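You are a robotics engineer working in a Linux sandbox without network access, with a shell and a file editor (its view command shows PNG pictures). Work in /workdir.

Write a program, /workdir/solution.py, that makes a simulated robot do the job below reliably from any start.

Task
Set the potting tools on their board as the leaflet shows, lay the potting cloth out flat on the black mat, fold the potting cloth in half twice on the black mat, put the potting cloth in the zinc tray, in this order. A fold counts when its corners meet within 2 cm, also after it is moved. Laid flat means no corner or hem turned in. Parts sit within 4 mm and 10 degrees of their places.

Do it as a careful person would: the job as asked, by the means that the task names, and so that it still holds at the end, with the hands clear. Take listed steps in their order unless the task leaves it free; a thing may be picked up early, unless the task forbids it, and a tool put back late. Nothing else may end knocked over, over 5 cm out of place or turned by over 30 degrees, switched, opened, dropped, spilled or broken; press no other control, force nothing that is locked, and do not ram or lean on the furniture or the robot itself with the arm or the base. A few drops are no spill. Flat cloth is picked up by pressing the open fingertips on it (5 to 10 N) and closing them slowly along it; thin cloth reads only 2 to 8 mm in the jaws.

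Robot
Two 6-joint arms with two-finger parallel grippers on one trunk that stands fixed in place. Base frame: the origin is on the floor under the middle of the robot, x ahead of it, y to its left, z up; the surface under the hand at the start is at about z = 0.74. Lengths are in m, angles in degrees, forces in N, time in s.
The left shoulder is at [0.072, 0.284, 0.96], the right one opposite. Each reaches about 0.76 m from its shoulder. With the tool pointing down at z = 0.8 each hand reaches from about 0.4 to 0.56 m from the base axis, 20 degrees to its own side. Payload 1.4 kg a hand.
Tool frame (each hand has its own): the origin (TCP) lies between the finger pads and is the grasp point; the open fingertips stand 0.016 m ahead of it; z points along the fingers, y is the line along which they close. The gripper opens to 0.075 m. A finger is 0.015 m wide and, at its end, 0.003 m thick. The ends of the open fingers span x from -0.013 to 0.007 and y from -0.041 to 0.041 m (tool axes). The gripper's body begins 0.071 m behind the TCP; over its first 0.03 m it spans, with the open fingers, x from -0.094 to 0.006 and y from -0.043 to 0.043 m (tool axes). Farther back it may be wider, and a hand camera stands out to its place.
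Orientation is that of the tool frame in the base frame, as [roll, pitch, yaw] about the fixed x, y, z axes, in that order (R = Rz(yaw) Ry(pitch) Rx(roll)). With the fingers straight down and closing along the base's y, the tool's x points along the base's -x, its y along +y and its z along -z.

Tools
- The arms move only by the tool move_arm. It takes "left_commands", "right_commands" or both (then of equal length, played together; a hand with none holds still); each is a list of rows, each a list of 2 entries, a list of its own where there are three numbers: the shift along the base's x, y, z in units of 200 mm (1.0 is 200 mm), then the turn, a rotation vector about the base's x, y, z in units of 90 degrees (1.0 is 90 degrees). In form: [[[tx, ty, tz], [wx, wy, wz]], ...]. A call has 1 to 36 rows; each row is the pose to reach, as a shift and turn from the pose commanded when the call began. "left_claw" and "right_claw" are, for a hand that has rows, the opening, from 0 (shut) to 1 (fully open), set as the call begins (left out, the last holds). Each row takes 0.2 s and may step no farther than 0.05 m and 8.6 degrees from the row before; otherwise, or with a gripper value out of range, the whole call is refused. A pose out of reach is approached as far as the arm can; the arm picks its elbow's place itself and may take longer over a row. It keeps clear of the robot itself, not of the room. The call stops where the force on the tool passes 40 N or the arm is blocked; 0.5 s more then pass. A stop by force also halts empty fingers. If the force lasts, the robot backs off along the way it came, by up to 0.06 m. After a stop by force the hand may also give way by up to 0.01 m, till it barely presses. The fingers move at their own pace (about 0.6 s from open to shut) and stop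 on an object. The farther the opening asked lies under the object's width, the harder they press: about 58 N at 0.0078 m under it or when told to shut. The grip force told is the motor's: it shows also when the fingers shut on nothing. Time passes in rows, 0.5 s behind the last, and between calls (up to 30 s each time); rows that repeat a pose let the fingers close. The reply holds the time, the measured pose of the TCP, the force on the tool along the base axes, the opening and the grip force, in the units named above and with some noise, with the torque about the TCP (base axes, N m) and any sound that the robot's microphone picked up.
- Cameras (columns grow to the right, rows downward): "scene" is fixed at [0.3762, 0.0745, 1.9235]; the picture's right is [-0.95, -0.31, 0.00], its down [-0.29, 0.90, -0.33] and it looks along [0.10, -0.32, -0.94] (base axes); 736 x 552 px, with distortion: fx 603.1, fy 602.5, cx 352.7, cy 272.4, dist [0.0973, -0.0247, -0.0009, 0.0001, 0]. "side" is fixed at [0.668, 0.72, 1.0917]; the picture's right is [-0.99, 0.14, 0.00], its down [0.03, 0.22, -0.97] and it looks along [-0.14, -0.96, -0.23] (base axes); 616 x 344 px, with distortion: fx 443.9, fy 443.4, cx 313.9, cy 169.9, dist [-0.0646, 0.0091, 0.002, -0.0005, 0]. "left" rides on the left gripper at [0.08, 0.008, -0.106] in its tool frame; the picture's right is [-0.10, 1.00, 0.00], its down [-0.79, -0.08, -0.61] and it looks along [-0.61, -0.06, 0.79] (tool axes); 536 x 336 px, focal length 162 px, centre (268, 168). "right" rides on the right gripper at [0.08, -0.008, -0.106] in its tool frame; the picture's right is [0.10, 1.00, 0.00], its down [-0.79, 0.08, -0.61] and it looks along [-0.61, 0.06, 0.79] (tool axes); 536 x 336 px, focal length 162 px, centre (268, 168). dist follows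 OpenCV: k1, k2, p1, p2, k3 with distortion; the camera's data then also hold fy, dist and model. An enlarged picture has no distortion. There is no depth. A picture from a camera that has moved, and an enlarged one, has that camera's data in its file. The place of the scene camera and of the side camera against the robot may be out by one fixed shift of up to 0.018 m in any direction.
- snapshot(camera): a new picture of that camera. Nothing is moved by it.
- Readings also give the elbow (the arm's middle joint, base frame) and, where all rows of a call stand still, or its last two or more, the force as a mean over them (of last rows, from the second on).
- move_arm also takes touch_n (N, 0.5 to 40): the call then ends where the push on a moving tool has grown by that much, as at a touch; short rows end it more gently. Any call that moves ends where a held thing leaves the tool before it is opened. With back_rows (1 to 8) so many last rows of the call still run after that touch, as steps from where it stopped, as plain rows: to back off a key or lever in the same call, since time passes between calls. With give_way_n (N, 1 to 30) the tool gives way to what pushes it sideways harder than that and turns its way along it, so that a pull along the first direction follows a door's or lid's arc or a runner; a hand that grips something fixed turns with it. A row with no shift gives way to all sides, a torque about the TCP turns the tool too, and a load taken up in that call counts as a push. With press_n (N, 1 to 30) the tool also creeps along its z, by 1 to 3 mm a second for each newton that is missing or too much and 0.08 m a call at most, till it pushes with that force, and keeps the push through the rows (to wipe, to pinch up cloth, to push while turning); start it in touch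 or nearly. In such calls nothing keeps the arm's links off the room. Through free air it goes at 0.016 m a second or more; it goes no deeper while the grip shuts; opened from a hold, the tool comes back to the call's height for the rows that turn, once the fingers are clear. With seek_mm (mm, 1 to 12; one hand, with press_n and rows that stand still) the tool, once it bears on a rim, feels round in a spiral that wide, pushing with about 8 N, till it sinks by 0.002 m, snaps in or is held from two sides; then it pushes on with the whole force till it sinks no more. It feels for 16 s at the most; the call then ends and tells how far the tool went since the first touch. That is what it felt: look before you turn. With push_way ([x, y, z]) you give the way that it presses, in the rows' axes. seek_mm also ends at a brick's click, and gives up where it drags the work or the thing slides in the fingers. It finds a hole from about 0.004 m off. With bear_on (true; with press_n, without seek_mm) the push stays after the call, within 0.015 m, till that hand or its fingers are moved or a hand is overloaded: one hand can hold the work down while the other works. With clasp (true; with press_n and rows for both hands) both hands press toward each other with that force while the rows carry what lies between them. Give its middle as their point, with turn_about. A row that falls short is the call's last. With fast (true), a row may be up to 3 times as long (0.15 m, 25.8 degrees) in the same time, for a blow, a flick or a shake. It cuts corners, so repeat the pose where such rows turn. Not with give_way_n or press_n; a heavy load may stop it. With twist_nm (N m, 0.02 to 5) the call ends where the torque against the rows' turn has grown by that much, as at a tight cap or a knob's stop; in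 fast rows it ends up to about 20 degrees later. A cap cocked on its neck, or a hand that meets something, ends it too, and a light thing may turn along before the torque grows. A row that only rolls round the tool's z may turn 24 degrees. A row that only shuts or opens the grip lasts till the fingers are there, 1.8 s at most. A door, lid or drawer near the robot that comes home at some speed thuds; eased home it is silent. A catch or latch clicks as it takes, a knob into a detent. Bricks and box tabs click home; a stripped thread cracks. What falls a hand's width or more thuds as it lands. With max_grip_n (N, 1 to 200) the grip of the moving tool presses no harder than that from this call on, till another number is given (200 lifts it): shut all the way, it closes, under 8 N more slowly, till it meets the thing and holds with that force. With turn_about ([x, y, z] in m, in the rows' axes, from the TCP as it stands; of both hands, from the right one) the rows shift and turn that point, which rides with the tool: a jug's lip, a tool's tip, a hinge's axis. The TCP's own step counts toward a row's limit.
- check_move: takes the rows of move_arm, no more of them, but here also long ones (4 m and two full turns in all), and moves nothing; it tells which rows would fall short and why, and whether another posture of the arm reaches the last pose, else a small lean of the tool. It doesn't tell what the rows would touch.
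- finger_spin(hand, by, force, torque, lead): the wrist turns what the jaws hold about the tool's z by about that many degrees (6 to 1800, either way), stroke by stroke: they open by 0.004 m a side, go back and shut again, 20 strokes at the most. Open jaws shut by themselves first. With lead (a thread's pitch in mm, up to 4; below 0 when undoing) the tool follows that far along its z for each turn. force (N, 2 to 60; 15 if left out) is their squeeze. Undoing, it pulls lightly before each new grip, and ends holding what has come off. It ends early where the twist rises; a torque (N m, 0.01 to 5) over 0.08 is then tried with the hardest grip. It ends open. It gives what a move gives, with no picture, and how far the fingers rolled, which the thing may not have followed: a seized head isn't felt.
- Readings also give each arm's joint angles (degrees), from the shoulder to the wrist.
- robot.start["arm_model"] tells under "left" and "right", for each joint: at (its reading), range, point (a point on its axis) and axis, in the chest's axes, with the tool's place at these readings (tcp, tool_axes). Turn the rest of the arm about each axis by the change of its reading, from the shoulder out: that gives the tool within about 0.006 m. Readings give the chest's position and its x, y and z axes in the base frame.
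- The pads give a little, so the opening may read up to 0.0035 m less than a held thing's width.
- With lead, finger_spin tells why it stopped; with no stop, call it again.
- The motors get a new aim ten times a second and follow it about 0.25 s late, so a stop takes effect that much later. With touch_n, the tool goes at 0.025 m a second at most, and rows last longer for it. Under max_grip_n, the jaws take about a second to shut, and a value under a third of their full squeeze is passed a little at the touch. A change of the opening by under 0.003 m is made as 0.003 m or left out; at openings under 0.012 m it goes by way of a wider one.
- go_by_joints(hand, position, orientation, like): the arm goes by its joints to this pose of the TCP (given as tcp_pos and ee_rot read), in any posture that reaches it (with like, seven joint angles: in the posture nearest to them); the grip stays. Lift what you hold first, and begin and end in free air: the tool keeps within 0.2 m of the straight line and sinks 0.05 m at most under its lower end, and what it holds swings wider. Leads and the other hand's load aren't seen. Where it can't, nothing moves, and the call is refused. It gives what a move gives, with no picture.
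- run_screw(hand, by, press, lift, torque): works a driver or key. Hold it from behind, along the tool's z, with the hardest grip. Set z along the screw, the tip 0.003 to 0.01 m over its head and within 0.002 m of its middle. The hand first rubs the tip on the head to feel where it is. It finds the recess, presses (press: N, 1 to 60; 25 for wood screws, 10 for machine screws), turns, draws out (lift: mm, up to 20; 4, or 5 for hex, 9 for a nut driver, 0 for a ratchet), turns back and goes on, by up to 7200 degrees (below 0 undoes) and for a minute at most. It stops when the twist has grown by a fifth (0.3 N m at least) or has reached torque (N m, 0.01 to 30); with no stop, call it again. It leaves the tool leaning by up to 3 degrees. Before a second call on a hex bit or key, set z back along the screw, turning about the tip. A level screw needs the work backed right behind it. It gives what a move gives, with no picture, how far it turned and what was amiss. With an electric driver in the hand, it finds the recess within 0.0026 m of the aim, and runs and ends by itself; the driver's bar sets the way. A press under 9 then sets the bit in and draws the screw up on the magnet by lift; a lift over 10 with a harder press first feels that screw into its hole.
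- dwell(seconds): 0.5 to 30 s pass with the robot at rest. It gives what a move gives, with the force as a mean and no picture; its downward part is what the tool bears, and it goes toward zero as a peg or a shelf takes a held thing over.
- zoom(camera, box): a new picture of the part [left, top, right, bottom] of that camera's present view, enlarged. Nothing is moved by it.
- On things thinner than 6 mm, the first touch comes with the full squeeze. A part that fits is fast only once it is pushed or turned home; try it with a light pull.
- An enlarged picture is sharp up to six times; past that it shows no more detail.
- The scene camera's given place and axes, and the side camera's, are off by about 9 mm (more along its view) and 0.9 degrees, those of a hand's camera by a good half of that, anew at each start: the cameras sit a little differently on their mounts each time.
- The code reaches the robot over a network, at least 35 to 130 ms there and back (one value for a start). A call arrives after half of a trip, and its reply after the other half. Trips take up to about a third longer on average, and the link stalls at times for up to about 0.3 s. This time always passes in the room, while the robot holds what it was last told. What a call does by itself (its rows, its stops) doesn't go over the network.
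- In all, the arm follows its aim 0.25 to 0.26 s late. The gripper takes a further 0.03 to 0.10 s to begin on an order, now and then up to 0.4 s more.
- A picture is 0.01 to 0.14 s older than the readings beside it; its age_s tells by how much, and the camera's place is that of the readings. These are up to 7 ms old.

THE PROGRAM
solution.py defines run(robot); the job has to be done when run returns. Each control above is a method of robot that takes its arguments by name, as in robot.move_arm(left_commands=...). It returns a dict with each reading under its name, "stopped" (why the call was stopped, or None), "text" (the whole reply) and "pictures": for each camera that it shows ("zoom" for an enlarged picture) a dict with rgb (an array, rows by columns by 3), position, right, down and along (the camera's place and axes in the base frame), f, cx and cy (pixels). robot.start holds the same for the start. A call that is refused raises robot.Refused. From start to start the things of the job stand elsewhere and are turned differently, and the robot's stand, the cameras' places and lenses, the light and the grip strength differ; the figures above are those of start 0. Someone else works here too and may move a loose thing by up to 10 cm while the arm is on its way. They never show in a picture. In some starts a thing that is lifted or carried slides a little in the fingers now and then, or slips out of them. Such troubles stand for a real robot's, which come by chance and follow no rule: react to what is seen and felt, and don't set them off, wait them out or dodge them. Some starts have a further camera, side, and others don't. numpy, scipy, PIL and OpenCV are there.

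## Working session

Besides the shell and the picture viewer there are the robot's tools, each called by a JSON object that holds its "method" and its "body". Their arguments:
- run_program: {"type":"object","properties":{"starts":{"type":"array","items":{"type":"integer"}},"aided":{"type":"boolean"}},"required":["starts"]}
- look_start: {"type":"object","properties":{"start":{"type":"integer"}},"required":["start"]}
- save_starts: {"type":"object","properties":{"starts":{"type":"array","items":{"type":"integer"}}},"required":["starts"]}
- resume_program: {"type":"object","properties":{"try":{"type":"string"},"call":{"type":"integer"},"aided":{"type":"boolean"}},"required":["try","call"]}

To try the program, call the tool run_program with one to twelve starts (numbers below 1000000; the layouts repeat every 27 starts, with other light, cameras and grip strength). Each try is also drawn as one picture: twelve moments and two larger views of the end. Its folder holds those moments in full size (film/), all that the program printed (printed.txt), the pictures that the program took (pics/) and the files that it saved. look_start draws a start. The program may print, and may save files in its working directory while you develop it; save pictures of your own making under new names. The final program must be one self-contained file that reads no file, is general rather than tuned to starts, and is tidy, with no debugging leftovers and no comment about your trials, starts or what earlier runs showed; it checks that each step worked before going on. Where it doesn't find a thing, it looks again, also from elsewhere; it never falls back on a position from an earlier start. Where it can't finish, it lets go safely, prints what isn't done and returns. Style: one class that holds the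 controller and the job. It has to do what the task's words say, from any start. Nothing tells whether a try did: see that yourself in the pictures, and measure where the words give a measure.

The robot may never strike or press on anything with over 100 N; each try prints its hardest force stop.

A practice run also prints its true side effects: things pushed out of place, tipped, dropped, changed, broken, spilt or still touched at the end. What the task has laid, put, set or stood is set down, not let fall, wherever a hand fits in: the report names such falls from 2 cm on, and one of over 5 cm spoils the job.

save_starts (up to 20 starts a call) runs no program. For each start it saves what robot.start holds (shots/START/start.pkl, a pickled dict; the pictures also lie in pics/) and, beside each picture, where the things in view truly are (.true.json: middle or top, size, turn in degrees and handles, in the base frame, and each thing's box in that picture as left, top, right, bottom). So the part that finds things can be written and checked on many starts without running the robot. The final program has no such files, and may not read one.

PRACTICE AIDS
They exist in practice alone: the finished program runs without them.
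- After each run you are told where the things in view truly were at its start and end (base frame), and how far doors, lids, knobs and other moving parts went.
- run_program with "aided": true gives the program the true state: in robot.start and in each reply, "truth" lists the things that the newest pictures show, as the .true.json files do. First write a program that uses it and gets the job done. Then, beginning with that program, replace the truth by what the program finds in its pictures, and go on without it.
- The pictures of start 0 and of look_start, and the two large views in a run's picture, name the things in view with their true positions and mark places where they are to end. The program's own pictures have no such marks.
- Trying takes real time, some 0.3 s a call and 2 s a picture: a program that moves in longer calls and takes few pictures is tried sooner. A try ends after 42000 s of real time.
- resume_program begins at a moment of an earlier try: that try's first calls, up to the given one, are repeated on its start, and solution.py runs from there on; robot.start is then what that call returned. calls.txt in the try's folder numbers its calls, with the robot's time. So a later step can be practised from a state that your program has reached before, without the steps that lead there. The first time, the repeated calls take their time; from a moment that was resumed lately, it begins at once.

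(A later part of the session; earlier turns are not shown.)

View /workdir/runs/089_start135/film.png

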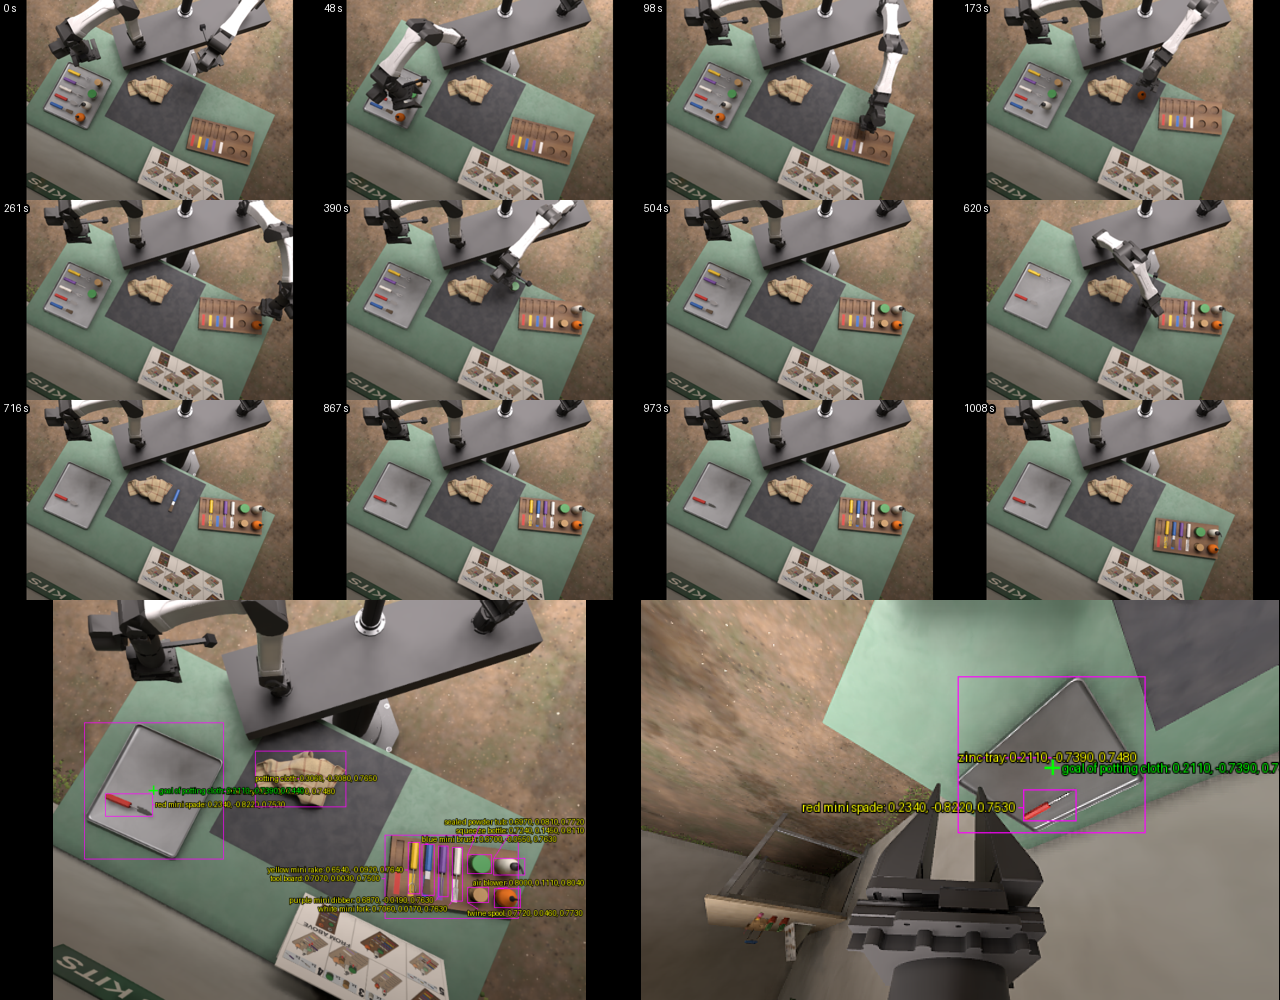

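```bash
cd /workdir && cat src/g_arms.py
```

```text
class PottingJob:
    """Drives the two arms through the whole job."""

    def __init__(self, robot):
        self.robot = robot
        self.reading = robot.start
        self.errors = {h: np.zeros(len(ERROR_SPREAD)) for h in HANDS}
        self.band = {h: np.tile(FRICTION_BAND, (2, 1)) for h in HANDS}
        self.aim = {h: self.motor_angles(h) for h in HANDS}
        self.sense = {h: np.zeros(6) for h in HANDS}
        self.aim_lost, self.parking = dict.fromkeys(HANDS, True), dict.fromkeys(HANDS, PARKED)
        self.gains = {name: colour_gain(p["rgb"]) for name, p in robot.start["pictures"].items()}
        self.scene, self.scene_pose = camera_of(robot.start["pictures"]["scene"]), None
        self.mat = self.board = self.tray = None
        self.poses, self.first_seen, self.rolls, self.decoys = {}, {}, {}, []
        self.handled, self.delivered, self.seated, self.inspected = set(), set(), set(), set()
        self.ground, self.heap, self.homes, self.spreads = None, [], {}, iter(range(45))

    # ------------------------------------------------------------ moving

    def motor_angles(self, hand):
        return solve_arm(hand, read_pose(self.reading, hand))[0]

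    def where(self, hand):
        return true_pose(hand, self.errors[hand], self.motor_angles(hand), self.sense[hand])

    def gap(self, hand):
        return self.reading[hand + "_finger_gap"]

    def angles_for(self, hand, T):
        """Motor angles that put the tool at these true poses, backlash aside, and their slack."""
        q, slack = solve_arm(hand, pose(p=-self.errors[hand][16:19]) @ T)
        q = q - joint_errors(self.errors[hand], q, 0.0)
        return q, np.minimum(slack + 0.07 * (slack > 0), np.minimum(q - JOINT_LOW, JOINT_HIGH - q).min(-1))

    def aims_along(self, hand, path):
        """Motor aims that lead each joint along a path through its friction band and backlash."""
        anchor, sense = self.motor_angles(hand), self.sense[hand].copy()
        play = self.errors[hand][6:12]
        lag = self.aim[hand] - anchor
        anchor = anchor + play * sense
        aims, senses = [], []
        for q in path:
            moving = np.abs(q - anchor) > 0.0015
            way = np.sign(q - anchor)
            band = np.where(way > 0, *self.band[hand]) * friction_load(q)
            stuck = np.clip(lag * way, band, 1.6 * band) if len(path) == 1 else band
            lag, sense, anchor = np.where(moving, way * stuck, lag), np.where(moving, way, sense), np.where(moving, q, anchor)
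            aims.append(np.clip(anchor - play * sense + lag, JOINT_LOW, JOINT_HIGH))
            senses.append(sense)
        return aims, senses

    def regain_aim(self, hand):
        """Aims the motors where they stand: a stop or a pressing move leaves their aim unknown."""
        self.aim[hand], self.aim_lost[hand] = self.motor_angles(hand), False
        try:
            self.reading = self.robot.go_by_joints(hand=hand, position=self.reading[hand + "_tcp_pos"], like=self.reading[hand + "_joint angles"],
                                                   orientation=self.reading[hand + "_ee_rot"])
        except self.robot.Refused:
            self.aim_lost[hand] = True

    def next_rows(self, goals, stretch):
        """Takes as many motor aims off the list as make one call; gives the rows and the last aims."""
        last = {h: self.aim[h] for h in goals[0]}
        origins = {h: tool_pose(h, q) for h, q in last.items()}
        rows, before = {h: [] for h in last}, {h: np.zeros((2, 3)) for h in last}
        for _ in range(36):
            for parts in itertools.count(1):
                aims = {h: q + (goals[0][h] - q) / parts for h, q in last.items()}
                row = {h: pose_change(origins[h], tool_pose(h, q)) for h, q in aims.items()}
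                if all((np.linalg.norm(row[h] - before[h], axis=1) <= stretch * ROW_LIMITS).all() for h in last):
                    break
            last, before = aims, row
            for h in last:
                rows[h].append((row[h] / ROW_UNITS[:, None]).tolist())
            if parts == 1:
                goals.pop(0)
            if not goals or max(norm(r[1]) for r in row.values()) > 2.4:
                break
        return rows, last

    def play(self, paths, claws=None, still=1, free=False, **options):
        """Runs joint paths of one or both hands together; returns why it was stopped, or None."""
        for h in paths:
            if self.aim_lost[h] and "press_n" not in options:
                self.regain_aim(h)
        plans = {h: self.aims_along(h, p) for h, p in paths.items()}
        goals = [{h: plans[h][0][min(i, len(p) - 1)] for h, p in paths.items()} for i in range(max(map(len, paths.values())) + still)]
        start, stopped, short = {h: self.motor_angles(h) for h in paths}, None, False
        while goals and not stopped:
            rows, aims = self.next_rows(goals, 3 if options.get("fast") else 1)
            call = {h + "_commands": r for h, r in rows.items()}
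            call.update({h + "_claw": float(np.clip(gap / FULL_GAP, 0, 1)) for h, gap in (claws or {}).items()})
            self.reading, claws = self.robot.move_arm(**call, **options), None
            self.aim.update(aims)
            short = short or "short by" in self.reading["text"]
            behind = max(np.abs(self.motor_angles(h) - aims[h]).max() for h in paths) > 0.09 or shortfall(self.reading) > 0.03
            stopped = self.reading["stopped"] or ("blocked" if short and behind else None)
        for h in paths:
            q, sense = self.motor_angles(h), plans[h][1][-1]
            self.aim_lost[h] = bool(stopped or short or "press_n" in options or self.aim_lost[h])
            moved = np.abs(q - start[h]) > 0.003
            self.sense[h] = np.where(moved, np.sign(q - start[h]) if stopped else sense, self.sense[h])
            if free and still and not self.aim_lost[h]:
                self.learn_friction(h, [start[h], *paths[h]], sense)
        return stopped

    def learn_friction(self, hand, path, sense):
        """Follows how far each joint trails its aim, up and down, after it has moved slowly through free air."""
        q = self.motor_angles(hand)
        slow = ((q - path[0]) * sense > 0.006) & (np.abs(path[-1] - path[-2]) < 0.06)
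        seen = np.clip((self.aim[hand] - q) * sense / friction_load(q), 0.2 * FRICTION_BAND, 2.2 * FRICTION_BAND)
        self.band[hand] += 0.25 * np.array([slow & (sense > 0), slow & (sense < 0)]) * (seen - self.band[hand])

    def line(self, hand, goal, step=0.04, start=None):
        """Joint path of a straight move, one entry for each 0.2 s."""
        start = self.where(hand) if start is None else start
        count = math.ceil(max(norm(goal[:3, 3] - start[:3, 3]) / step, norm(turn_of(inverse(start) @ goal)) / 0.13, 1e-9))
        return list(self.angles_for(hand, np.array([blend(start, goal, (i + 1) / count) for i in range(count)]))[0])

    def swing(self, hand, goal, start=None):
        """Joint path with all joints turning evenly to these motor angles."""
        start = self.motor_angles(hand) if start is None else start
        poses = [tool_pose(hand, start + (goal - start) * s) for s in np.linspace(0, 1, 9)]
        steps = [inverse(A) @ B for A, B in zip(poses, poses[1:])]
        count = math.ceil(8 * max(max(norm(S[:3, 3]) / 0.045, norm(turn_of(S)) / 0.136) for S in steps) + 1e-9)
        return [start + (goal - start) * (i + 1) / count for i in range(count)]

    def settle(self, hand, goal, within=0.0012, tries=4):
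        """Nudges the tool until it rests at a pose, its height less strictly; gives how far off it stays."""
        for _ in range(tries):
            shift, twist = pose_change(self.where(hand), goal)
            if (norm(shift * [1, 1, 0.4]) < within and norm(twist) < 0.02) or self.play({hand: [self.angles_for(hand, goal)[0]]}):
                break
        return norm(pose_change(self.where(hand), goal)[0])

    # ------------------------------------------------------------ looking

    def picture(self, name, box=None):
        """A developed picture with the camera at its best known pose and the robot blanked out."""
        if box is None:
            cam = camera_of(self.robot.snapshot(camera=name)["pictures"][name])
            if self.gains.get(name) is None:
                self.gains[name] = colour_gain(cam.rgb)
        else:
            cam = camera_of(self.robot.zoom(camera=name, box=[int(round(b)) for b in box])["pictures"]["zoom"])
        if name in HANDS:
            cam.angles, cam.sense = solve_arm(name, cam.T @ inverse(MOUNT[name]))[0], self.sense[name].copy()
            cam.T = true_pose(name, self.errors[name], cam.angles, cam.sense) @ true_mount(name, self.errors[name])
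        elif self.scene_pose is not None:
            cam.T = self.scene_pose
        gain = self.gains[name]
        return cover(develop(cam, np.ones(3) if gain is None else gain), self.robot_mask(cam, name))

    def pixels_of(self, name, points):
        """Where points would show in a camera's whole picture, and that picture's size."""
        if name in HANDS:
            return project(NS(T=self.where(name) @ true_mount(name, self.errors[name]), **HAND_LENS), points), 2 * HAND_LENS["c"] + 1
        return project(moved_camera(self.scene, self.scene_pose), points), np.array(self.scene.rgb.shape[1::-1])

    def zoom_on(self, name, points):
        """An enlarged picture that holds these points."""
        pixels, size = self.pixels_of(name, np.reshape(points, (-1, 3)))
        return self.picture(name, [*np.clip(pixels.min(0), 0, size - 30), *np.clip(pixels.max(0), 30, size)])

    def lookouts(self):
        """Takes each hand in turn to places high over the table and yields it there, for a look from elsewhere."""
        for hand in HANDS:
            for q in self.calibration_poses(hand, 3):
                self.play({hand: self.way_to(hand, q)}, still=3, free=True)
                yield hand
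            self.park()

    def robot_mask(self, cam, name):
        mask = np.zeros(cam.rgb.shape[:2], np.uint8)
        paint_hull(mask, cam, box_corners(*PLATFORM))
        for hand in HANDS:
            T = cam.T @ inverse(true_mount(hand, self.errors[hand])) if hand == name else self.where(hand)
            for block in hand_blocks(self.gap(hand)):
                paint_hull(mask, cam, apply(T, block))
            if hand != name:
                joints = np.vstack([SHOULDER[hand] - 0.08 * UP, arm_joints(hand, self.motor_angles(hand))])
                for a, b in zip(joints, joints[1:]):
                    paint_hull(mask, cam, np.vstack([box_corners(a, 0.035), box_corners(b, 0.035)]))
        return cv2.dilate(mask, np.ones((5, 5), np.uint8))

    def survey(self, cam, least):
        """Finds mat, board and tray in a scene picture and fits the camera's pose to them; tells whether this share of their edges showed."""
        mat, board, hidden = find_mat(cam)[0], find_board(cam)[0], cam.covered.astype(np.uint8)
        if board is None:
            return False
        overlaid = hidden.copy()
        for T, half in ((board, BOARD_HALF), (find_tray(cam)[0], TRAY_HALF)):
            paint_hull(overlaid, cam, apply(T, box_corners([0, 0, 0], [*half + 0.005, 0.01])))

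        def views(v):
            c, b = moved_camera(cam, nudged(cam.T, v)), slid(board, v[9:])
            return [(c, slid(mat, v[6:9]), MAT_EDGES, overlaid), (c, b, lambda: board_edges(c, b), hidden)]

        fit = fit_outlines(views, [0.015] * 3 + [0.012] * 3 + [0.02, 0.02, 0.05] * 2, (8, 5, 3, 2))
        log('survey %.2f %d' % (fit.share, fit.good))  # DEV
        if fit.share > least:
            self.scene_pose, self.mat, self.board = nudged(cam.T, fit.v), slid(mat, fit.v[6:9]), slid(board, fit.v[9:])
            self.tray = find_tray(moved_camera(cam, self.scene_pose))[0]
        return self.tray is not None

    def sight_landmarks(self, hand, cam, reaches):
        """Fits the pose of a hand's camera to the mat and the board."""
        T = true_pose(hand, self.errors[hand], cam.angles, cam.sense) @ true_mount(hand, self.errors[hand])

        def views(v):
            c = moved_camera(cam, nudged(T, v))
            return [(c, self.mat, MAT_EDGES, None), (c, self.board, lambda: board_edges(c, self.board), None)]

        fit = fit_outlines(views, np.repeat([0.06, 0.02], 3), reaches)
        return NS(hand=hand, angles=cam.angles, sense=cam.sense, covariance=fit.covariance, from_mat=inverse(self.mat) @ nudged(T, fit.v))

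    def calibration_poses(self, hand, count):
        """Well spread postures, high over the table, from which the hand camera sees the mat's edges."""
        rng = np.random.default_rng(0)
        rim = apply(self.mat, MAT_EDGES[0].points[::6])
        options = []
        for _ in range(1500):
            p = np.r_[self.mat[:2, 3] + rng.uniform(-0.42, 0.42, 2), rng.uniform(0.94, 1.02)]
            out = heading(p - SHOULDER[hand])
            T = pose(hand_axes(out + rng.uniform(-1.6, 1.6), rng.uniform(0, 0.7), out + rng.uniform(-1.2, 1.2)), p)
            q, slack = solve_arm(hand, T)
            if slack < 0.1 or p[0] < 0.27 or SIDE[hand] * p[1] < -0.2 or abs(out) > 1.3 or not self.clear_of_leaflet(p, 0.14):
                continue
            v = apply(inverse(T @ MOUNT[hand]), rim)
            n = v[:, :2] / np.maximum(v[:, 2:], 1e-3)
            seen = (np.abs(n[:, 0]) < 1.6) & (np.abs(n[:, 1]) < 1.0) & ((n[:, 1] < -0.1) | (np.abs(n[:, 0]) > 0.8))
            options.append((seen.mean(), q))
        options = np.array([q for _, q in sorted(options, key=lambda o: -o[0])[:max(3 * count, len(options) // 2)]])
        chosen, scale = [options[0]], np.array([1.5, 1.5, 1.0, 1.0, 1.5, 0.6])
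        while len(chosen) < count:
            chosen.append(options[np.min([np.linalg.norm((options - c) * scale, axis=1) for c in chosen], 0).argmax()])
        route = [min(chosen, key=lambda q: q[0])]
        while len(route) < count:
            route.append(min((q for q in chosen if not any(q is r for r in route)), key=lambda q: np.abs(q - route[-1]).max()))
        return route

    def clear_of_leaflet(self, p, margin):
        return True if self.board is None else (apply(inverse(self.table_frame()), p)[0] < 0.27 - margin + 0.05)

    def table_frame(self):
        """The mat's pose turned so that its x points from the robot toward the back of the table."""
        across = unit(self.board[:2, 3] - self.tray[:2, 3])
        yaw = heading(self.mat[:, 0])
        yaw += round(wrap(heading(across) - math.pi / 2 - yaw) / (math.pi / 2)) * math.pi / 2
        return flat_pose(*self.mat[:3, 3], yaw)

    def fit_arms(self, sightings, tips):
        """Fits both arms' errors and the place of the surveyed table to the hand cameras' poses and fingertip pixels."""
        size = len(ERROR_SPREAD)
        spread = np.r_[ERROR_SPREAD, ERROR_SPREAD, 0.025, 0.025, 0.02]
        noise = np.diag([0.004 ** 2] * 3 + [0.001 ** 2] * 3)
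        whiten = [np.linalg.inv(np.linalg.cholesky(s.covariance + noise)) for s in sightings]

        def misses(w):
            errors, mat = dict(zip(HANDS, (w * spread)[:-3].reshape(2, size))), slid(self.mat, (w * spread)[-3:])
            mounts = {h: true_mount(h, errors[h]) for h in HANDS}
            out = [(project(NS(T=mounts[h], **HAND_LENS), TIP_CORNERS) - tips[h]).ravel() / 0.3 for h in HANDS]
            for s, W in zip(sightings, whiten):
                model = true_pose(s.hand, errors[s.hand], s.angles, s.sense) @ mounts[s.hand]
                out.append(W @ pose_change(mat @ s.from_mat, model)[::-1].ravel())
            return np.concatenate([w] + [miss / (1 + miss @ miss / 40) ** 0.35 for miss in out])

        start = np.r_[self.errors["left"], self.errors["right"], 0, 0, 0] / spread
        result = optimize.least_squares(misses, start, method="lm", xtol=1e-4, ftol=1e-4)
        v = result.x * spread
        move = slid(self.mat, v[-3:]) @ inverse(self.mat)
        self.errors = dict(zip(HANDS, v[:-3].reshape(2, size)))
        self.scene_pose, self.mat, self.board, self.tray = (move @ T for T in (self.scene_pose, self.mat, self.board, self.tray))
        self.tip_miss = result.fun[len(spread):len(spread) + 8] * 0.3  # DEV
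        return np.linalg.norm(result.fun[len(spread) + 8:].reshape(-1, 6), axis=1)

    def calibrate(self):
        """Each hand looks at the table from several postures; that gives its arm's errors and the scene camera's."""
        views = {hand: [] for hand in HANDS}
        for hand in HANDS:
            for q in self.calibration_poses(hand, 9):
                self.play({hand: self.swing(hand, q)}, still=4, free=True)
                views[hand].append(self.picture(hand))
            self.park([hand])
            self.gains[hand] = np.median([g for g in (colour_gain(cam.rgb) for cam in views[hand]) if g is not None] or [np.ones(3)], 0)
            for cam in views[hand]:
                cover(develop(cam, self.gains[hand]), cam.covered)
        tips = {hand: fingertip_pixels(hand, views[hand]) for hand in HANDS}
        for reaches in ((30, 20, 12, 7, 4, 2), (8, 4, 2)):
            sightings = [self.sight_landmarks(hand, cam, reaches) for hand in HANDS for cam in views[hand]]
            misses = self.fit_arms(sightings, tips)
        log('calib %.1f' % misses.max())  # DEV
```

```bash
cd /workdir && grep -n "" runs/089_start135/calls.txt | sed -n '1,3p;640,690p' | cut -c1-250; cat exp/devhead.py | head -120
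```

```text
1:1 0.8 s go_by_joints
2:2 1.6 s go_by_joints
3:3 7.4 s move_arm
640:640 944.1 s move_arm
641:641 944.1 s snapshot
642:642 944.4 s zoom
643:643 944.7 s zoom
644:644 945.0 s zoom
645:645 948.2 s move_arm
646:646 950.0 s move_arm
647:647 950.1 s zoom
648:648 952.5 s move_arm
649:649 952.6 s zoom
650:650 954.4 s move_arm
651:651 956.0 s move_arm
652:652 957.0 s move_arm
653:653 958.0 s move_arm
654:654 960.1 s move_arm
655:655 961.1 s move_arm
656:656 962.1 s move_arm
657:657 963.0 s move_arm
658:658 964.6 s move_arm
659:659 966.7 s move_arm
660:660 967.6 s move_arm
661:661 968.4 s go_by_joints
662:662 970.0 s move_arm
663:663 972.8 s move_arm
664:664 972.8 s snapshot
665:665 973.0 s zoom
666:666 973.5 s zoom
667:667 979.8 s move_arm
668:668 979.9 s snapshot
669:669 981.9 s move_arm
670:670 982.9 s move_arm
671:671 983.9 s move_arm
672:672 984.8 s move_arm
673:673 985.8 s move_arm
674:674 986.9 s move_arm
675:675 987.8 s move_arm
676:676 988.8 s move_arm
677:677 989.8 s move_arm
678:678 990.8 s move_arm
679:679 991.7 s move_arm
680:680 992.9 s move_arm
681:681 993.9 s move_arm
682:682 994.9 s move_arm
683:683 995.8 s move_arm
684:684 996.9 s move_arm
685:685 997.9 s move_arm
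686:686 998.7 s go_by_joints
687:687 1000.3 s move_arm
688:688 1007.7 s move_arm
689:689 1007.8 s snapshot
690:690 1008.1 s snapshot


import pickle, time, glob, os
from PIL import Image
np.set_printoptions(precision=3, suppress=True, linewidth=200)
LOG = open('dev.txt', 'w')
def log(*a):
    print(*a, file=LOG); LOG.flush()
def slim(cam):
    return {k: v for k, v in vars(cam).items() if k not in ('image', 'tones', 'maps')}
def things(r):
    return {t['name']: t for t in r['truth']}
class Counted:
    def __init__(s, robot):
        s._cap = [3200]; s._r = robot; s.start = robot.start; s.Refused = robot.Refused; s.n = 0; s.real = {}; s.truth = {t['name']: t for t in robot.start.get('truth', [])}
    def __getattr__(s, k):
        f = getattr(s._r, k)
        def g(**a):
            s.n += 1
            t0 = time.time(); r = f(**a); key = k + ('P' if 'press_n' in a else ''); s.real[key] = s.real.get(key, 0) + time.time() - t0
            if r.get('clock',0)>getattr(s,'_cap',[1e9])[0]: s._cap[0]+=60;raise TimeoutError
            if r.get('truth'): s.truth.update({t['name']: t for t in r['truth']})
            if r.get('stopped'): log('   [stop]', s.n, r['stopped'][:70])
            if 'short' in r.get('text',''): i=r['text'].index('short');log('   [short]',s.n,r['text'][max(0,i-80):i+120].replace('\n',' '))
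            return r
        return g
def ck_key(r): return 'ck_%.1f_%.3f_%.3f' % (r['clock'], r['left_tcp_pos'][0], r['right_tcp_pos'][1])
def checkpoint(j, name=''):
    j.reading = j.robot.dwell(seconds=0.5)
    d = {k: v for k, v in vars(j).items() if k not in ('robot', 'reading', 'sightings')}
    d['_n'] = j.robot.n; d['_pos'] = (j.reading['clock'], j.reading['left_tcp_pos'], j.reading['right_tcp_pos'])
    pickle.dump(d, open('ck_%d.pkl' % j.robot.n, 'wb')); log('CHECKPOINT', name, 'call', j.robot.n, 'clock', j.reading['clock'])
def restore(robot):
    r = robot.start; best = None
    for f in sorted(glob.glob('/workdir/runs/*/ck_*.pkl'))[::-1][:400]:
        d = pickle.load(open(f, 'rb')); c, l, rr = d['_pos']
        e = abs(c - r['clock']) * .01 + norm(np.subtract(l, r['left_tcp_pos'])) + norm(np.subtract(rr, r['right_tcp_pos']))
        if best is None or e < best[0]: best = (e, d, f)
        if e < 3e-4: break
    log('restored', best[2], best[0])
    j = PottingJob.__new__(PottingJob); vars(j).update(best[1]); j.robot = Counted(robot); j.robot.n = j._n; j.reading = r
    j.aim_lost=dict.fromkeys(HANDS,True);vars(j).setdefault('rolls',{});vars(j).setdefault('handled',set())
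    if j.band['left'].ndim==1: j.band={h:np.tile(FRICTION_BAND,(2,1)) for h in HANDS}
    return j
def ortho_view(cam, T, half, res):
    xs = np.arange(-half, half, res) + res / 2
    X, Y = np.meshgrid(xs, xs[::-1]); return sample(cam.rgb, project(cam, apply(T, np.stack([X, Y, 0 * X], -1))))
def box_round(cam, P, margin=8):
    u = project(cam, P); lo = u.min(0) - margin; hi = u.max(0) + margin; h, w = cam.rgb.shape[:2]
    return [max(0, lo[0]), max(0, lo[1]), min(w, hi[0]), min(h, hi[1])]
FRAMES = []
def frame(im, label=''):
    im = np.ascontiguousarray(im); cv2.putText(im, str(label), (4, 16), 0, .55, (255, 255, 0), 1)
    Image.fromarray(im).save('f_%03d.png' % len(FRAMES)); FRAMES.append(label)
```

```bash
cd /workdir && grep -n "FRICTION_BAND\b" src/a_geom.py src/c_body.py; grep -n -A10 "def friction_load" src/*.py; grep -n -A14 "def joint_errors" src/*.py; grep -n -A22 "def follow" src/h_plan.py; grep go_by runs/089_start135/calls.txt
```

```text
src/c_body.py:27:FRICTION_BAND = np.radians([0.38, 1.35, 0.85, 0.65, 0.64, 0.58])
src/c_body.py:68:    """The shoulder's friction grows with the arm's reach; factors on FRICTION_BAND."""
src/c_body.py:67:def friction_load(q):
src/c_body.py-68-    """The shoulder's friction grows with the arm's reach; factors on FRICTION_BAND."""
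src/c_body.py-69-    reach = UPPER_ARM * math.sin(q[1]) + 0.5 * FOREARM * math.sin(q[1] + q[2] - FOREARM_SET)
src/c_body.py-70-    return np.array([1, 0.3 + 2.5 * abs(reach), 1, 1, 1, 1])
src/c_body.py-71-
src/c_body.py-72-
src/c_body.py-73-def box_corners(middle, half):
src/c_body.py-74-    return np.asarray(middle) + np.array(list(itertools.product((-1, 1), repeat=3))) * half
src/c_body.py-75-
src/c_body.py-76-
src/c_body.py-77-def paint_hull(mask, cam, points):
src/c_body.py:30:def joint_errors(errors, q, sense):
src/c_body.py-31-    """True less read joint angles; sense is the way each joint last moved."""
src/c_body.py-32-    pitch = q[..., 1] + q[..., 2] + q[..., 3]
src/c_body.py-33-    hand = 0.14 * np.sin(pitch)
src/c_body.py-34-    fore = hand + FOREARM * np.sin(q[..., 1] + q[..., 2] - FOREARM_SET)
src/c_body.py-35-    zero = np.zeros_like(hand)
src/c_body.py-36-    levers = np.stack([zero, fore + UPPER_ARM * np.sin(q[..., 1]) - 0.35, fore - 0.25, hand, 0.07 * np.cos(q[..., 4]), zero], -1)
src/c_body.py-37-    return errors[:6] + errors[6:12] * sense + np.r_[0, errors[12:16], 0] * levers
src/c_body.py-38-
src/c_body.py-39-
src/c_body.py-40-def true_pose(hand, errors, q, sense):
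src/c_body.py-41-    return shifted(tool_pose(hand, q + joint_errors(errors, q, sense)), errors[16:19])
src/c_body.py-42-
src/c_body.py-43-
src/c_body.py-44-def true_mount(hand, errors):
141:    def follow(self, plans, step=0.03, **options):
142-        """Leads one or both hands through their poses in step with each other."""
143-        last, paths = {h: self.where(h) for h in plans}, {h: [] for h in plans}
144-        for goals in zip(*plans.values()):
145-            goals = dict(zip(plans, goals))
146-            count = max(len(self.line(h, goals[h], step, last[h])) for h in plans)
147-            for h in plans:
148-                between = [blend(last[h], goals[h], (i + 1) / count) for i in range(count)]
149-                tips = np.linspace(apply(last[h], FINGERTIP), apply(goals[h], FINGERTIP), count + 1)[1:]
150-                paths[h] += list(self.angles_for(h, tip_poses(np.array(between)[:, :3, :3], tips))[0])
151-            last = goals
152-        return self.play(paths, **{"free": True, **options})
153-
154-    def plan_routes(self, starts, routes, axes=None, creased=False):
155-        """Plans the fingertips' polylines from start poses; axes are the wished tool axes at their corners."""
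156-        plans, costs, tasks = {}, {}, {}
157-        points, at = waypoints([[apply(starts[h], FINGERTIP), *routes[h]] for h in routes], 0.06)
158-        for h, p in zip(routes, points):
159-            marks = [pose(R) for R in [starts[h][:3, :3], *(axes[h] if axes else [starts[h][:3, :3]] * len(routes[h]))]]
160-            wishes = [blend(marks[math.ceil(s) - 1], marks[math.ceil(s)], s - math.ceil(s) + 1)[:3, :3] for s in at]
161-            tasks[h] = (h, p, starts[h], wishes, unit(np.cross(starts[h][:3, 1], UP)) @ starts[h][:3, :3] if creased else None)
162-            plans[h], costs[h] = self.plan_carry(*tasks[h])
163-            if costs[h] >= 50:
1 0.8 s go_by_joints
2 1.6 s go_by_joints
87 139.6 s go_by_joints
119 189.7 s go_by_joints
499 757.4 s go_by_joints
661 968.4 s go_by_joints
686 998.7 s go_by_joints
```

```bash
cd /workdir && python3 - <<'E'
import glob,re,ast,numpy as np
rows=[]
for f in sorted(glob.glob('runs/0[6-8]*/dev.txt')):
    L=open(f).read().split('\n'); mv=None; fl=None
    for l in L:
        if l.startswith('MOVE'): mv=l; fl=None
        if l.startswith('   floor'): fl=l.strip()
        m=re.match(r'   grip (\w+) ([\d.]+) (\[\[.*\]\])',l)
        if m:
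            v=np.array(ast.literal_eval(m.group(3)))
            rows.append((np.linalg.norm(v[0]),f.split('/')[1],mv[5:60],fl,l.strip()))
print(len(rows), np.percentile([r[0] for r in rows],[50,90,95,99]))
for r in sorted(rows,key=lambda r:-r[0])[:40]: print('%.1f'%r[0],*r[1:])
E
```

```text
772 [ 1.81658813  5.15354147  7.5963478  15.53565974]
35.8 089_start157 air blower right relay cost 7.7 lean 33 h 0.905 to [0.3 None grip right 0.0287 [[-33.3, 8.6, -9.9], [-1.7, -6.0, 0.9]]
25.6 089_start150 air blower right relay cost 6.8 lean 33 h 0.851 to [0.3 None grip right 0.007 [[-22.2, 11.6, -5.4], [-2.4, -4.1, 1.4]]
23.4 089_start135 red spade right relay cost 4.1 lean 16 h 0.802 to [ 0.4 floor -1.7 of 12.0 [-0.6, 2.0, 5.4] grip right 0.0 [[-11.7, 9.9, -17.7], [-1.6, -1.4, 0.6]]
22.7 088_start122 yellow rake left seat cost 1.5 lean -0 h 0.828 to [0.43 floor 5.8 of 12.0 [-3.6, 4.4, 6.1] grip left 0.0173 [[22.1, -2.1, 4.8], [0.1, 2.9, -0.3]]
22.4 089_start135 red spade right relay cost 4.1 lean 16 h 0.802 to [ 0.4 floor -1.2 of 12.0 [0.7, -0.5, 6.4] grip right 0.0 [[-9.5, 10.5, -17.4], [-1.6, -1.0, 0.2]]
19.7 078_start54 white fork right relay cost 6.4 lean 8 h 0.802 to [ 0.3 floor -1.5 of 12.0 [-0.7, 5.9, 7.2] grip right 0.0 [[-8.4, 5.7, -16.9], [-0.6, -1.1, 0.1]]
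17.1 078_start54 purple dibber right relay cost 3.7 lean -0 h 0.801 to [ floor -1.1 of 12.0 [-1.5, -1.5, 8.0] grip right 0.0 [[-8.1, 6.8, -13.4], [-1.1, -1.3, 0.1]]
16.2 089_start135 air blower right relay cost 4.9 lean 12 h 0.825 to [ 0. None grip right 0.0426 [[-11.7, 0.9, -11.2], [-0.1, -2.9, -0.1]]
15.3 089_start157 purple dibber left seat cost 1.9 lean -0 h 0.855 to [0. floor 5.8 of 12.0 [-2.9, 1.7, 5.4] grip left 0.0 [[-2.2, 1.7, -15.0], [-1.4, -1.3, 0.1]]
14.3 089_start135 red spade right relay cost 4.7 lean 16 h 0.802 to [ 0.5 floor -1.2 of 12.0 [-1.8, 5.7, 5.0] grip right 0.0 [[-6.4, 7.4, -10.4], [-1.0, -0.8, 0.1]]
13.8 089_start157 purple dibber left seat cost 1.9 lean -0 h 0.855 to [0. floor 4.6 of 12.0 [-2.4, 4.7, 7.6] grip left 0.0171 [[10.7, -7.6, 4.2], [1.2, 1.9, -0.1]]
13.6 089_start135 red spade right relay cost 4.0 lean 16 h 0.802 to [ 0.4 floor -1.3 of 12.0 [-1.1, 3.6, 5.1] grip right 0.0 [[-4.9, 7.1, -10.5], [-0.8, -0.6, -0.0]]
12.7 089_start139 yellow rake left seat cost 1.6 lean -0 h 0.828 to [0.44 floor 5.5 of 12.0 [-2.0, 1.1, 5.9] grip left 0.0174 [[10.8, 4.9, 4.5], [0.1, 0.7, 0.6]]
11.6 085_start63 purple dibber left seat cost 2.8 lean 24 h 0.802 to [0. floor 6.7 of 12.0 [-4.0, -2.1, 3.9] grip left 0.0 [[-9.6, 4.0, -5.2], [-0.7, -1.1, 0.5]]
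11.4 086_start62 purple dibber left seat cost 3.4 lean -0 h 0.909 to [0. floor 2.9 of 12.0 [-1.1, -0.7, 5.1] grip left 0.0009 [[1.5, 7.2, -8.7], [-1.1, 0.1, 0.2]]
11.0 088_start122 red spade left seat cost 0.0 lean -0 h 0.801 to [0.43 0 floor 6.0 of 12.0 [-3.6, 3.0, 5.6] grip left 0.0173 [[9.7, -2.6, 4.6], [0.3, 1.0, 0.0]]
10.9 085_start63 purple dibber left seat cost 3.0 lean 24 h 0.802 to [0. floor -0.6 of 12.0 [-3.1, -1.7, 1.1] grip left 0.0 [[-8.9, 1.6, -6.0], [-0.3, -0.9, 0.1]]
10.8 089_start157 white fork left seat cost 2.8 lean 8 h 0.856 to [0.5  0 floor 6.4 of 12.0 [-2.3, 5.1, 7.8] grip left 0.0171 [[6.9, -7.3, 4.0], [0.7, 0.6, 0.1]]
10.7 087_start106 air blower left relay cost 8.3 lean 52 h 0.824 to [0.54 None grip left 0.0437 [[8.5, -5.9, 2.8], [0.8, 0.9, -0.6]]
10.7 085_start63 purple dibber left seat cost 3.0 lean 24 h 0.802 to [0. floor 6.7 of 12.0 [-5.2, -1.8, 2.4] grip left 0.0 [[-8.4, 4.1, -5.2], [-0.6, -1.2, 0.3]]
10.4 089_start157 powder tub left seat cost 0.7 lean -14 h 0.844 to [0.51 None grip left 0.0476 [[3.3, -4.9, 8.5], [0.2, 0.4, 0.0]]
10.0 088_start119 blue brush left seat cost 2.9 lean 8 h 0.829 to [0.4  0 floor 4.0 of 12.0 [-2.5, 3.3, 6.4] grip left 0.0173 [[9.1, 2.7, 3.3], [-0.1, 1.4, -0.2]]
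10.0 078_start54 white fork right relay cost 6.8 lean 8 h 0.802 to [ 0.3 floor -2.2 of 12.0 [0.3, -2.8, 8.3] grip right 0.017 [[-4.7, 4.4, -7.7], [-0.6, -0.6, 0.2]]
9.9 085_start63 purple dibber left seat cost 3.8 lean 24 h 0.802 to [0. floor 4.2 of 12.0 [-6.6, -2.7, 8.4] grip left 0.0185 [[6.2, -0.8, 7.7], [-1.1, -1.8, 0.9]]
9.3 087_start98 white fork right relay cost 6.4 lean 16 h 0.802 to [0.3 floor 6.2 of 12.0 [-5.0, 3.7, 1.9] grip right 0.0 [[-4.8, 5.9, -5.4], [-1.1, -1.0, 0.5]]
9.1 085_start66 white fork left seat cost 2.1 lean -8 h 0.829 to [0.39  floor 3.4 of 12.0 [1.0, -0.9, 12.7] grip left 0.0171 [[-8.6, 1.1, -2.6], [-0.7, -1.1, 0.2]]
9.0 088_start122 yellow rake right relay cost 6.9 lean 16 h 0.883 to [0. floor 0.8 of 12.0 [-5.6, 0.7, 3.2] grip right 0.0 [[-2.5, -5.8, -6.4], [0.8, -0.5, -0.1]]
8.9 088_start115 red spade left seat cost 5.6 lean -8 h 0.802 to [0.64 0 floor -2.5 of 12.0 [-4.4, -1.1, 3.7] grip left 0.0 [[1.5, 4.8, -7.4], [-0.8, 0.0, -0.1]]
8.9 089_start157 blue brush left seat cost 2.0 lean 8 h 0.856 to [0.47 0 floor 5.0 of 12.0 [-3.3, 4.2, 8.2] grip left 0.0171 [[6.2, -4.7, 4.3], [0.8, 0.7, -0.1]]
8.7 087_start62 red spade right relay cost 5.6 lean 8 h 0.802 to [0.32  floor 4.6 of 12.0 [-1.3, -0.2, 4.7] grip right 0.017 [[-6.6, -1.9, -5.3], [0.4, -1.3, 0.1]]
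8.5 086_start62 squeeze bottle left seat cost 4.3 lean 52 h 0.866 to [0 None grip left 0.041 [[-8.3, -0.7, -1.8], [0.2, -0.5, 0.1]]
8.3 089_start139 yellow rake left seat cost 1.4 lean -0 h 0.828 to [0.44 floor 6.6 of 12.0 [0.0, -0.1, 6.1] grip left 0.0174 [[8.1, 0.0, 1.9], [0.7, 0.4, 0.7]]
8.2 087_start58 yellow rake left seat cost 1.6 lean -0 h 0.828 to [0.44 floor 7.0 of 12.0 [-1.3, 1.2, 7.4] grip left 0.0172 [[7.1, 3.0, 2.7], [-0.2, 1.1, -0.2]]
8.0 089_start135 red spade right relay cost 4.5 lean 24 h 0.802 to [ 0.5 floor -0.7 of 12.0 [-1.3, 5.9, 2.5] grip right 0.0151 [[-4.6, 5.7, -3.3], [-0.7, -0.6, 0.5]]
7.9 089_start168 air blower left seat cost 3.0 lean 47 h 0.851 to [0.23  None grip left 0.0422 [[6.4, 2.6, 3.9], [-0.5, 0.4, 0.7]]
7.9 089_start139 red spade left seat cost 0.4 lean -0 h 0.828 to [0.44 0 floor 3.6 of 12.0 [-1.2, 0.1, 8.4] grip left 0.0174 [[6.5, 1.4, 4.3], [0.6, 0.5, 0.7]]
7.9 088_start108 blue brush right relay cost 6.7 lean -16 h 0.820 to [ 0 floor -1.7 of 12.0 [-2.0, 6.0, 3.6] grip right 0.0173 [[-2.4, 6.8, 3.2], [-1.3, -0.8, 0.1]]
7.8 086_start58 purple dibber right relay cost 4.1 lean -0 h 0.801 to [ floor 2.9 of 12.0 [-8.0, -1.9, 6.4] grip right 0.0175 [[-2.4, -6.4, 3.7], [0.9, 0.0, -0.4]]
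7.6 088_start122 yellow rake right relay cost 6.7 lean -16 h 0.829 to [  floor 2.1 of 12.0 [-5.4, 2.5, 3.0] grip right 0.0 [[3.1, 3.3, -6.1], [-0.6, 0.2, -0.2]]
7.6 088_start111 purple dibber right relay cost 5.6 lean 16 h 0.829 to [ floor 7.6 of 12.0 [-6.4, -1.3, 1.0] grip right 0.0168 [[-6.3, -2.4, -3.5], [0.1, -1.0, 0.1]]
```

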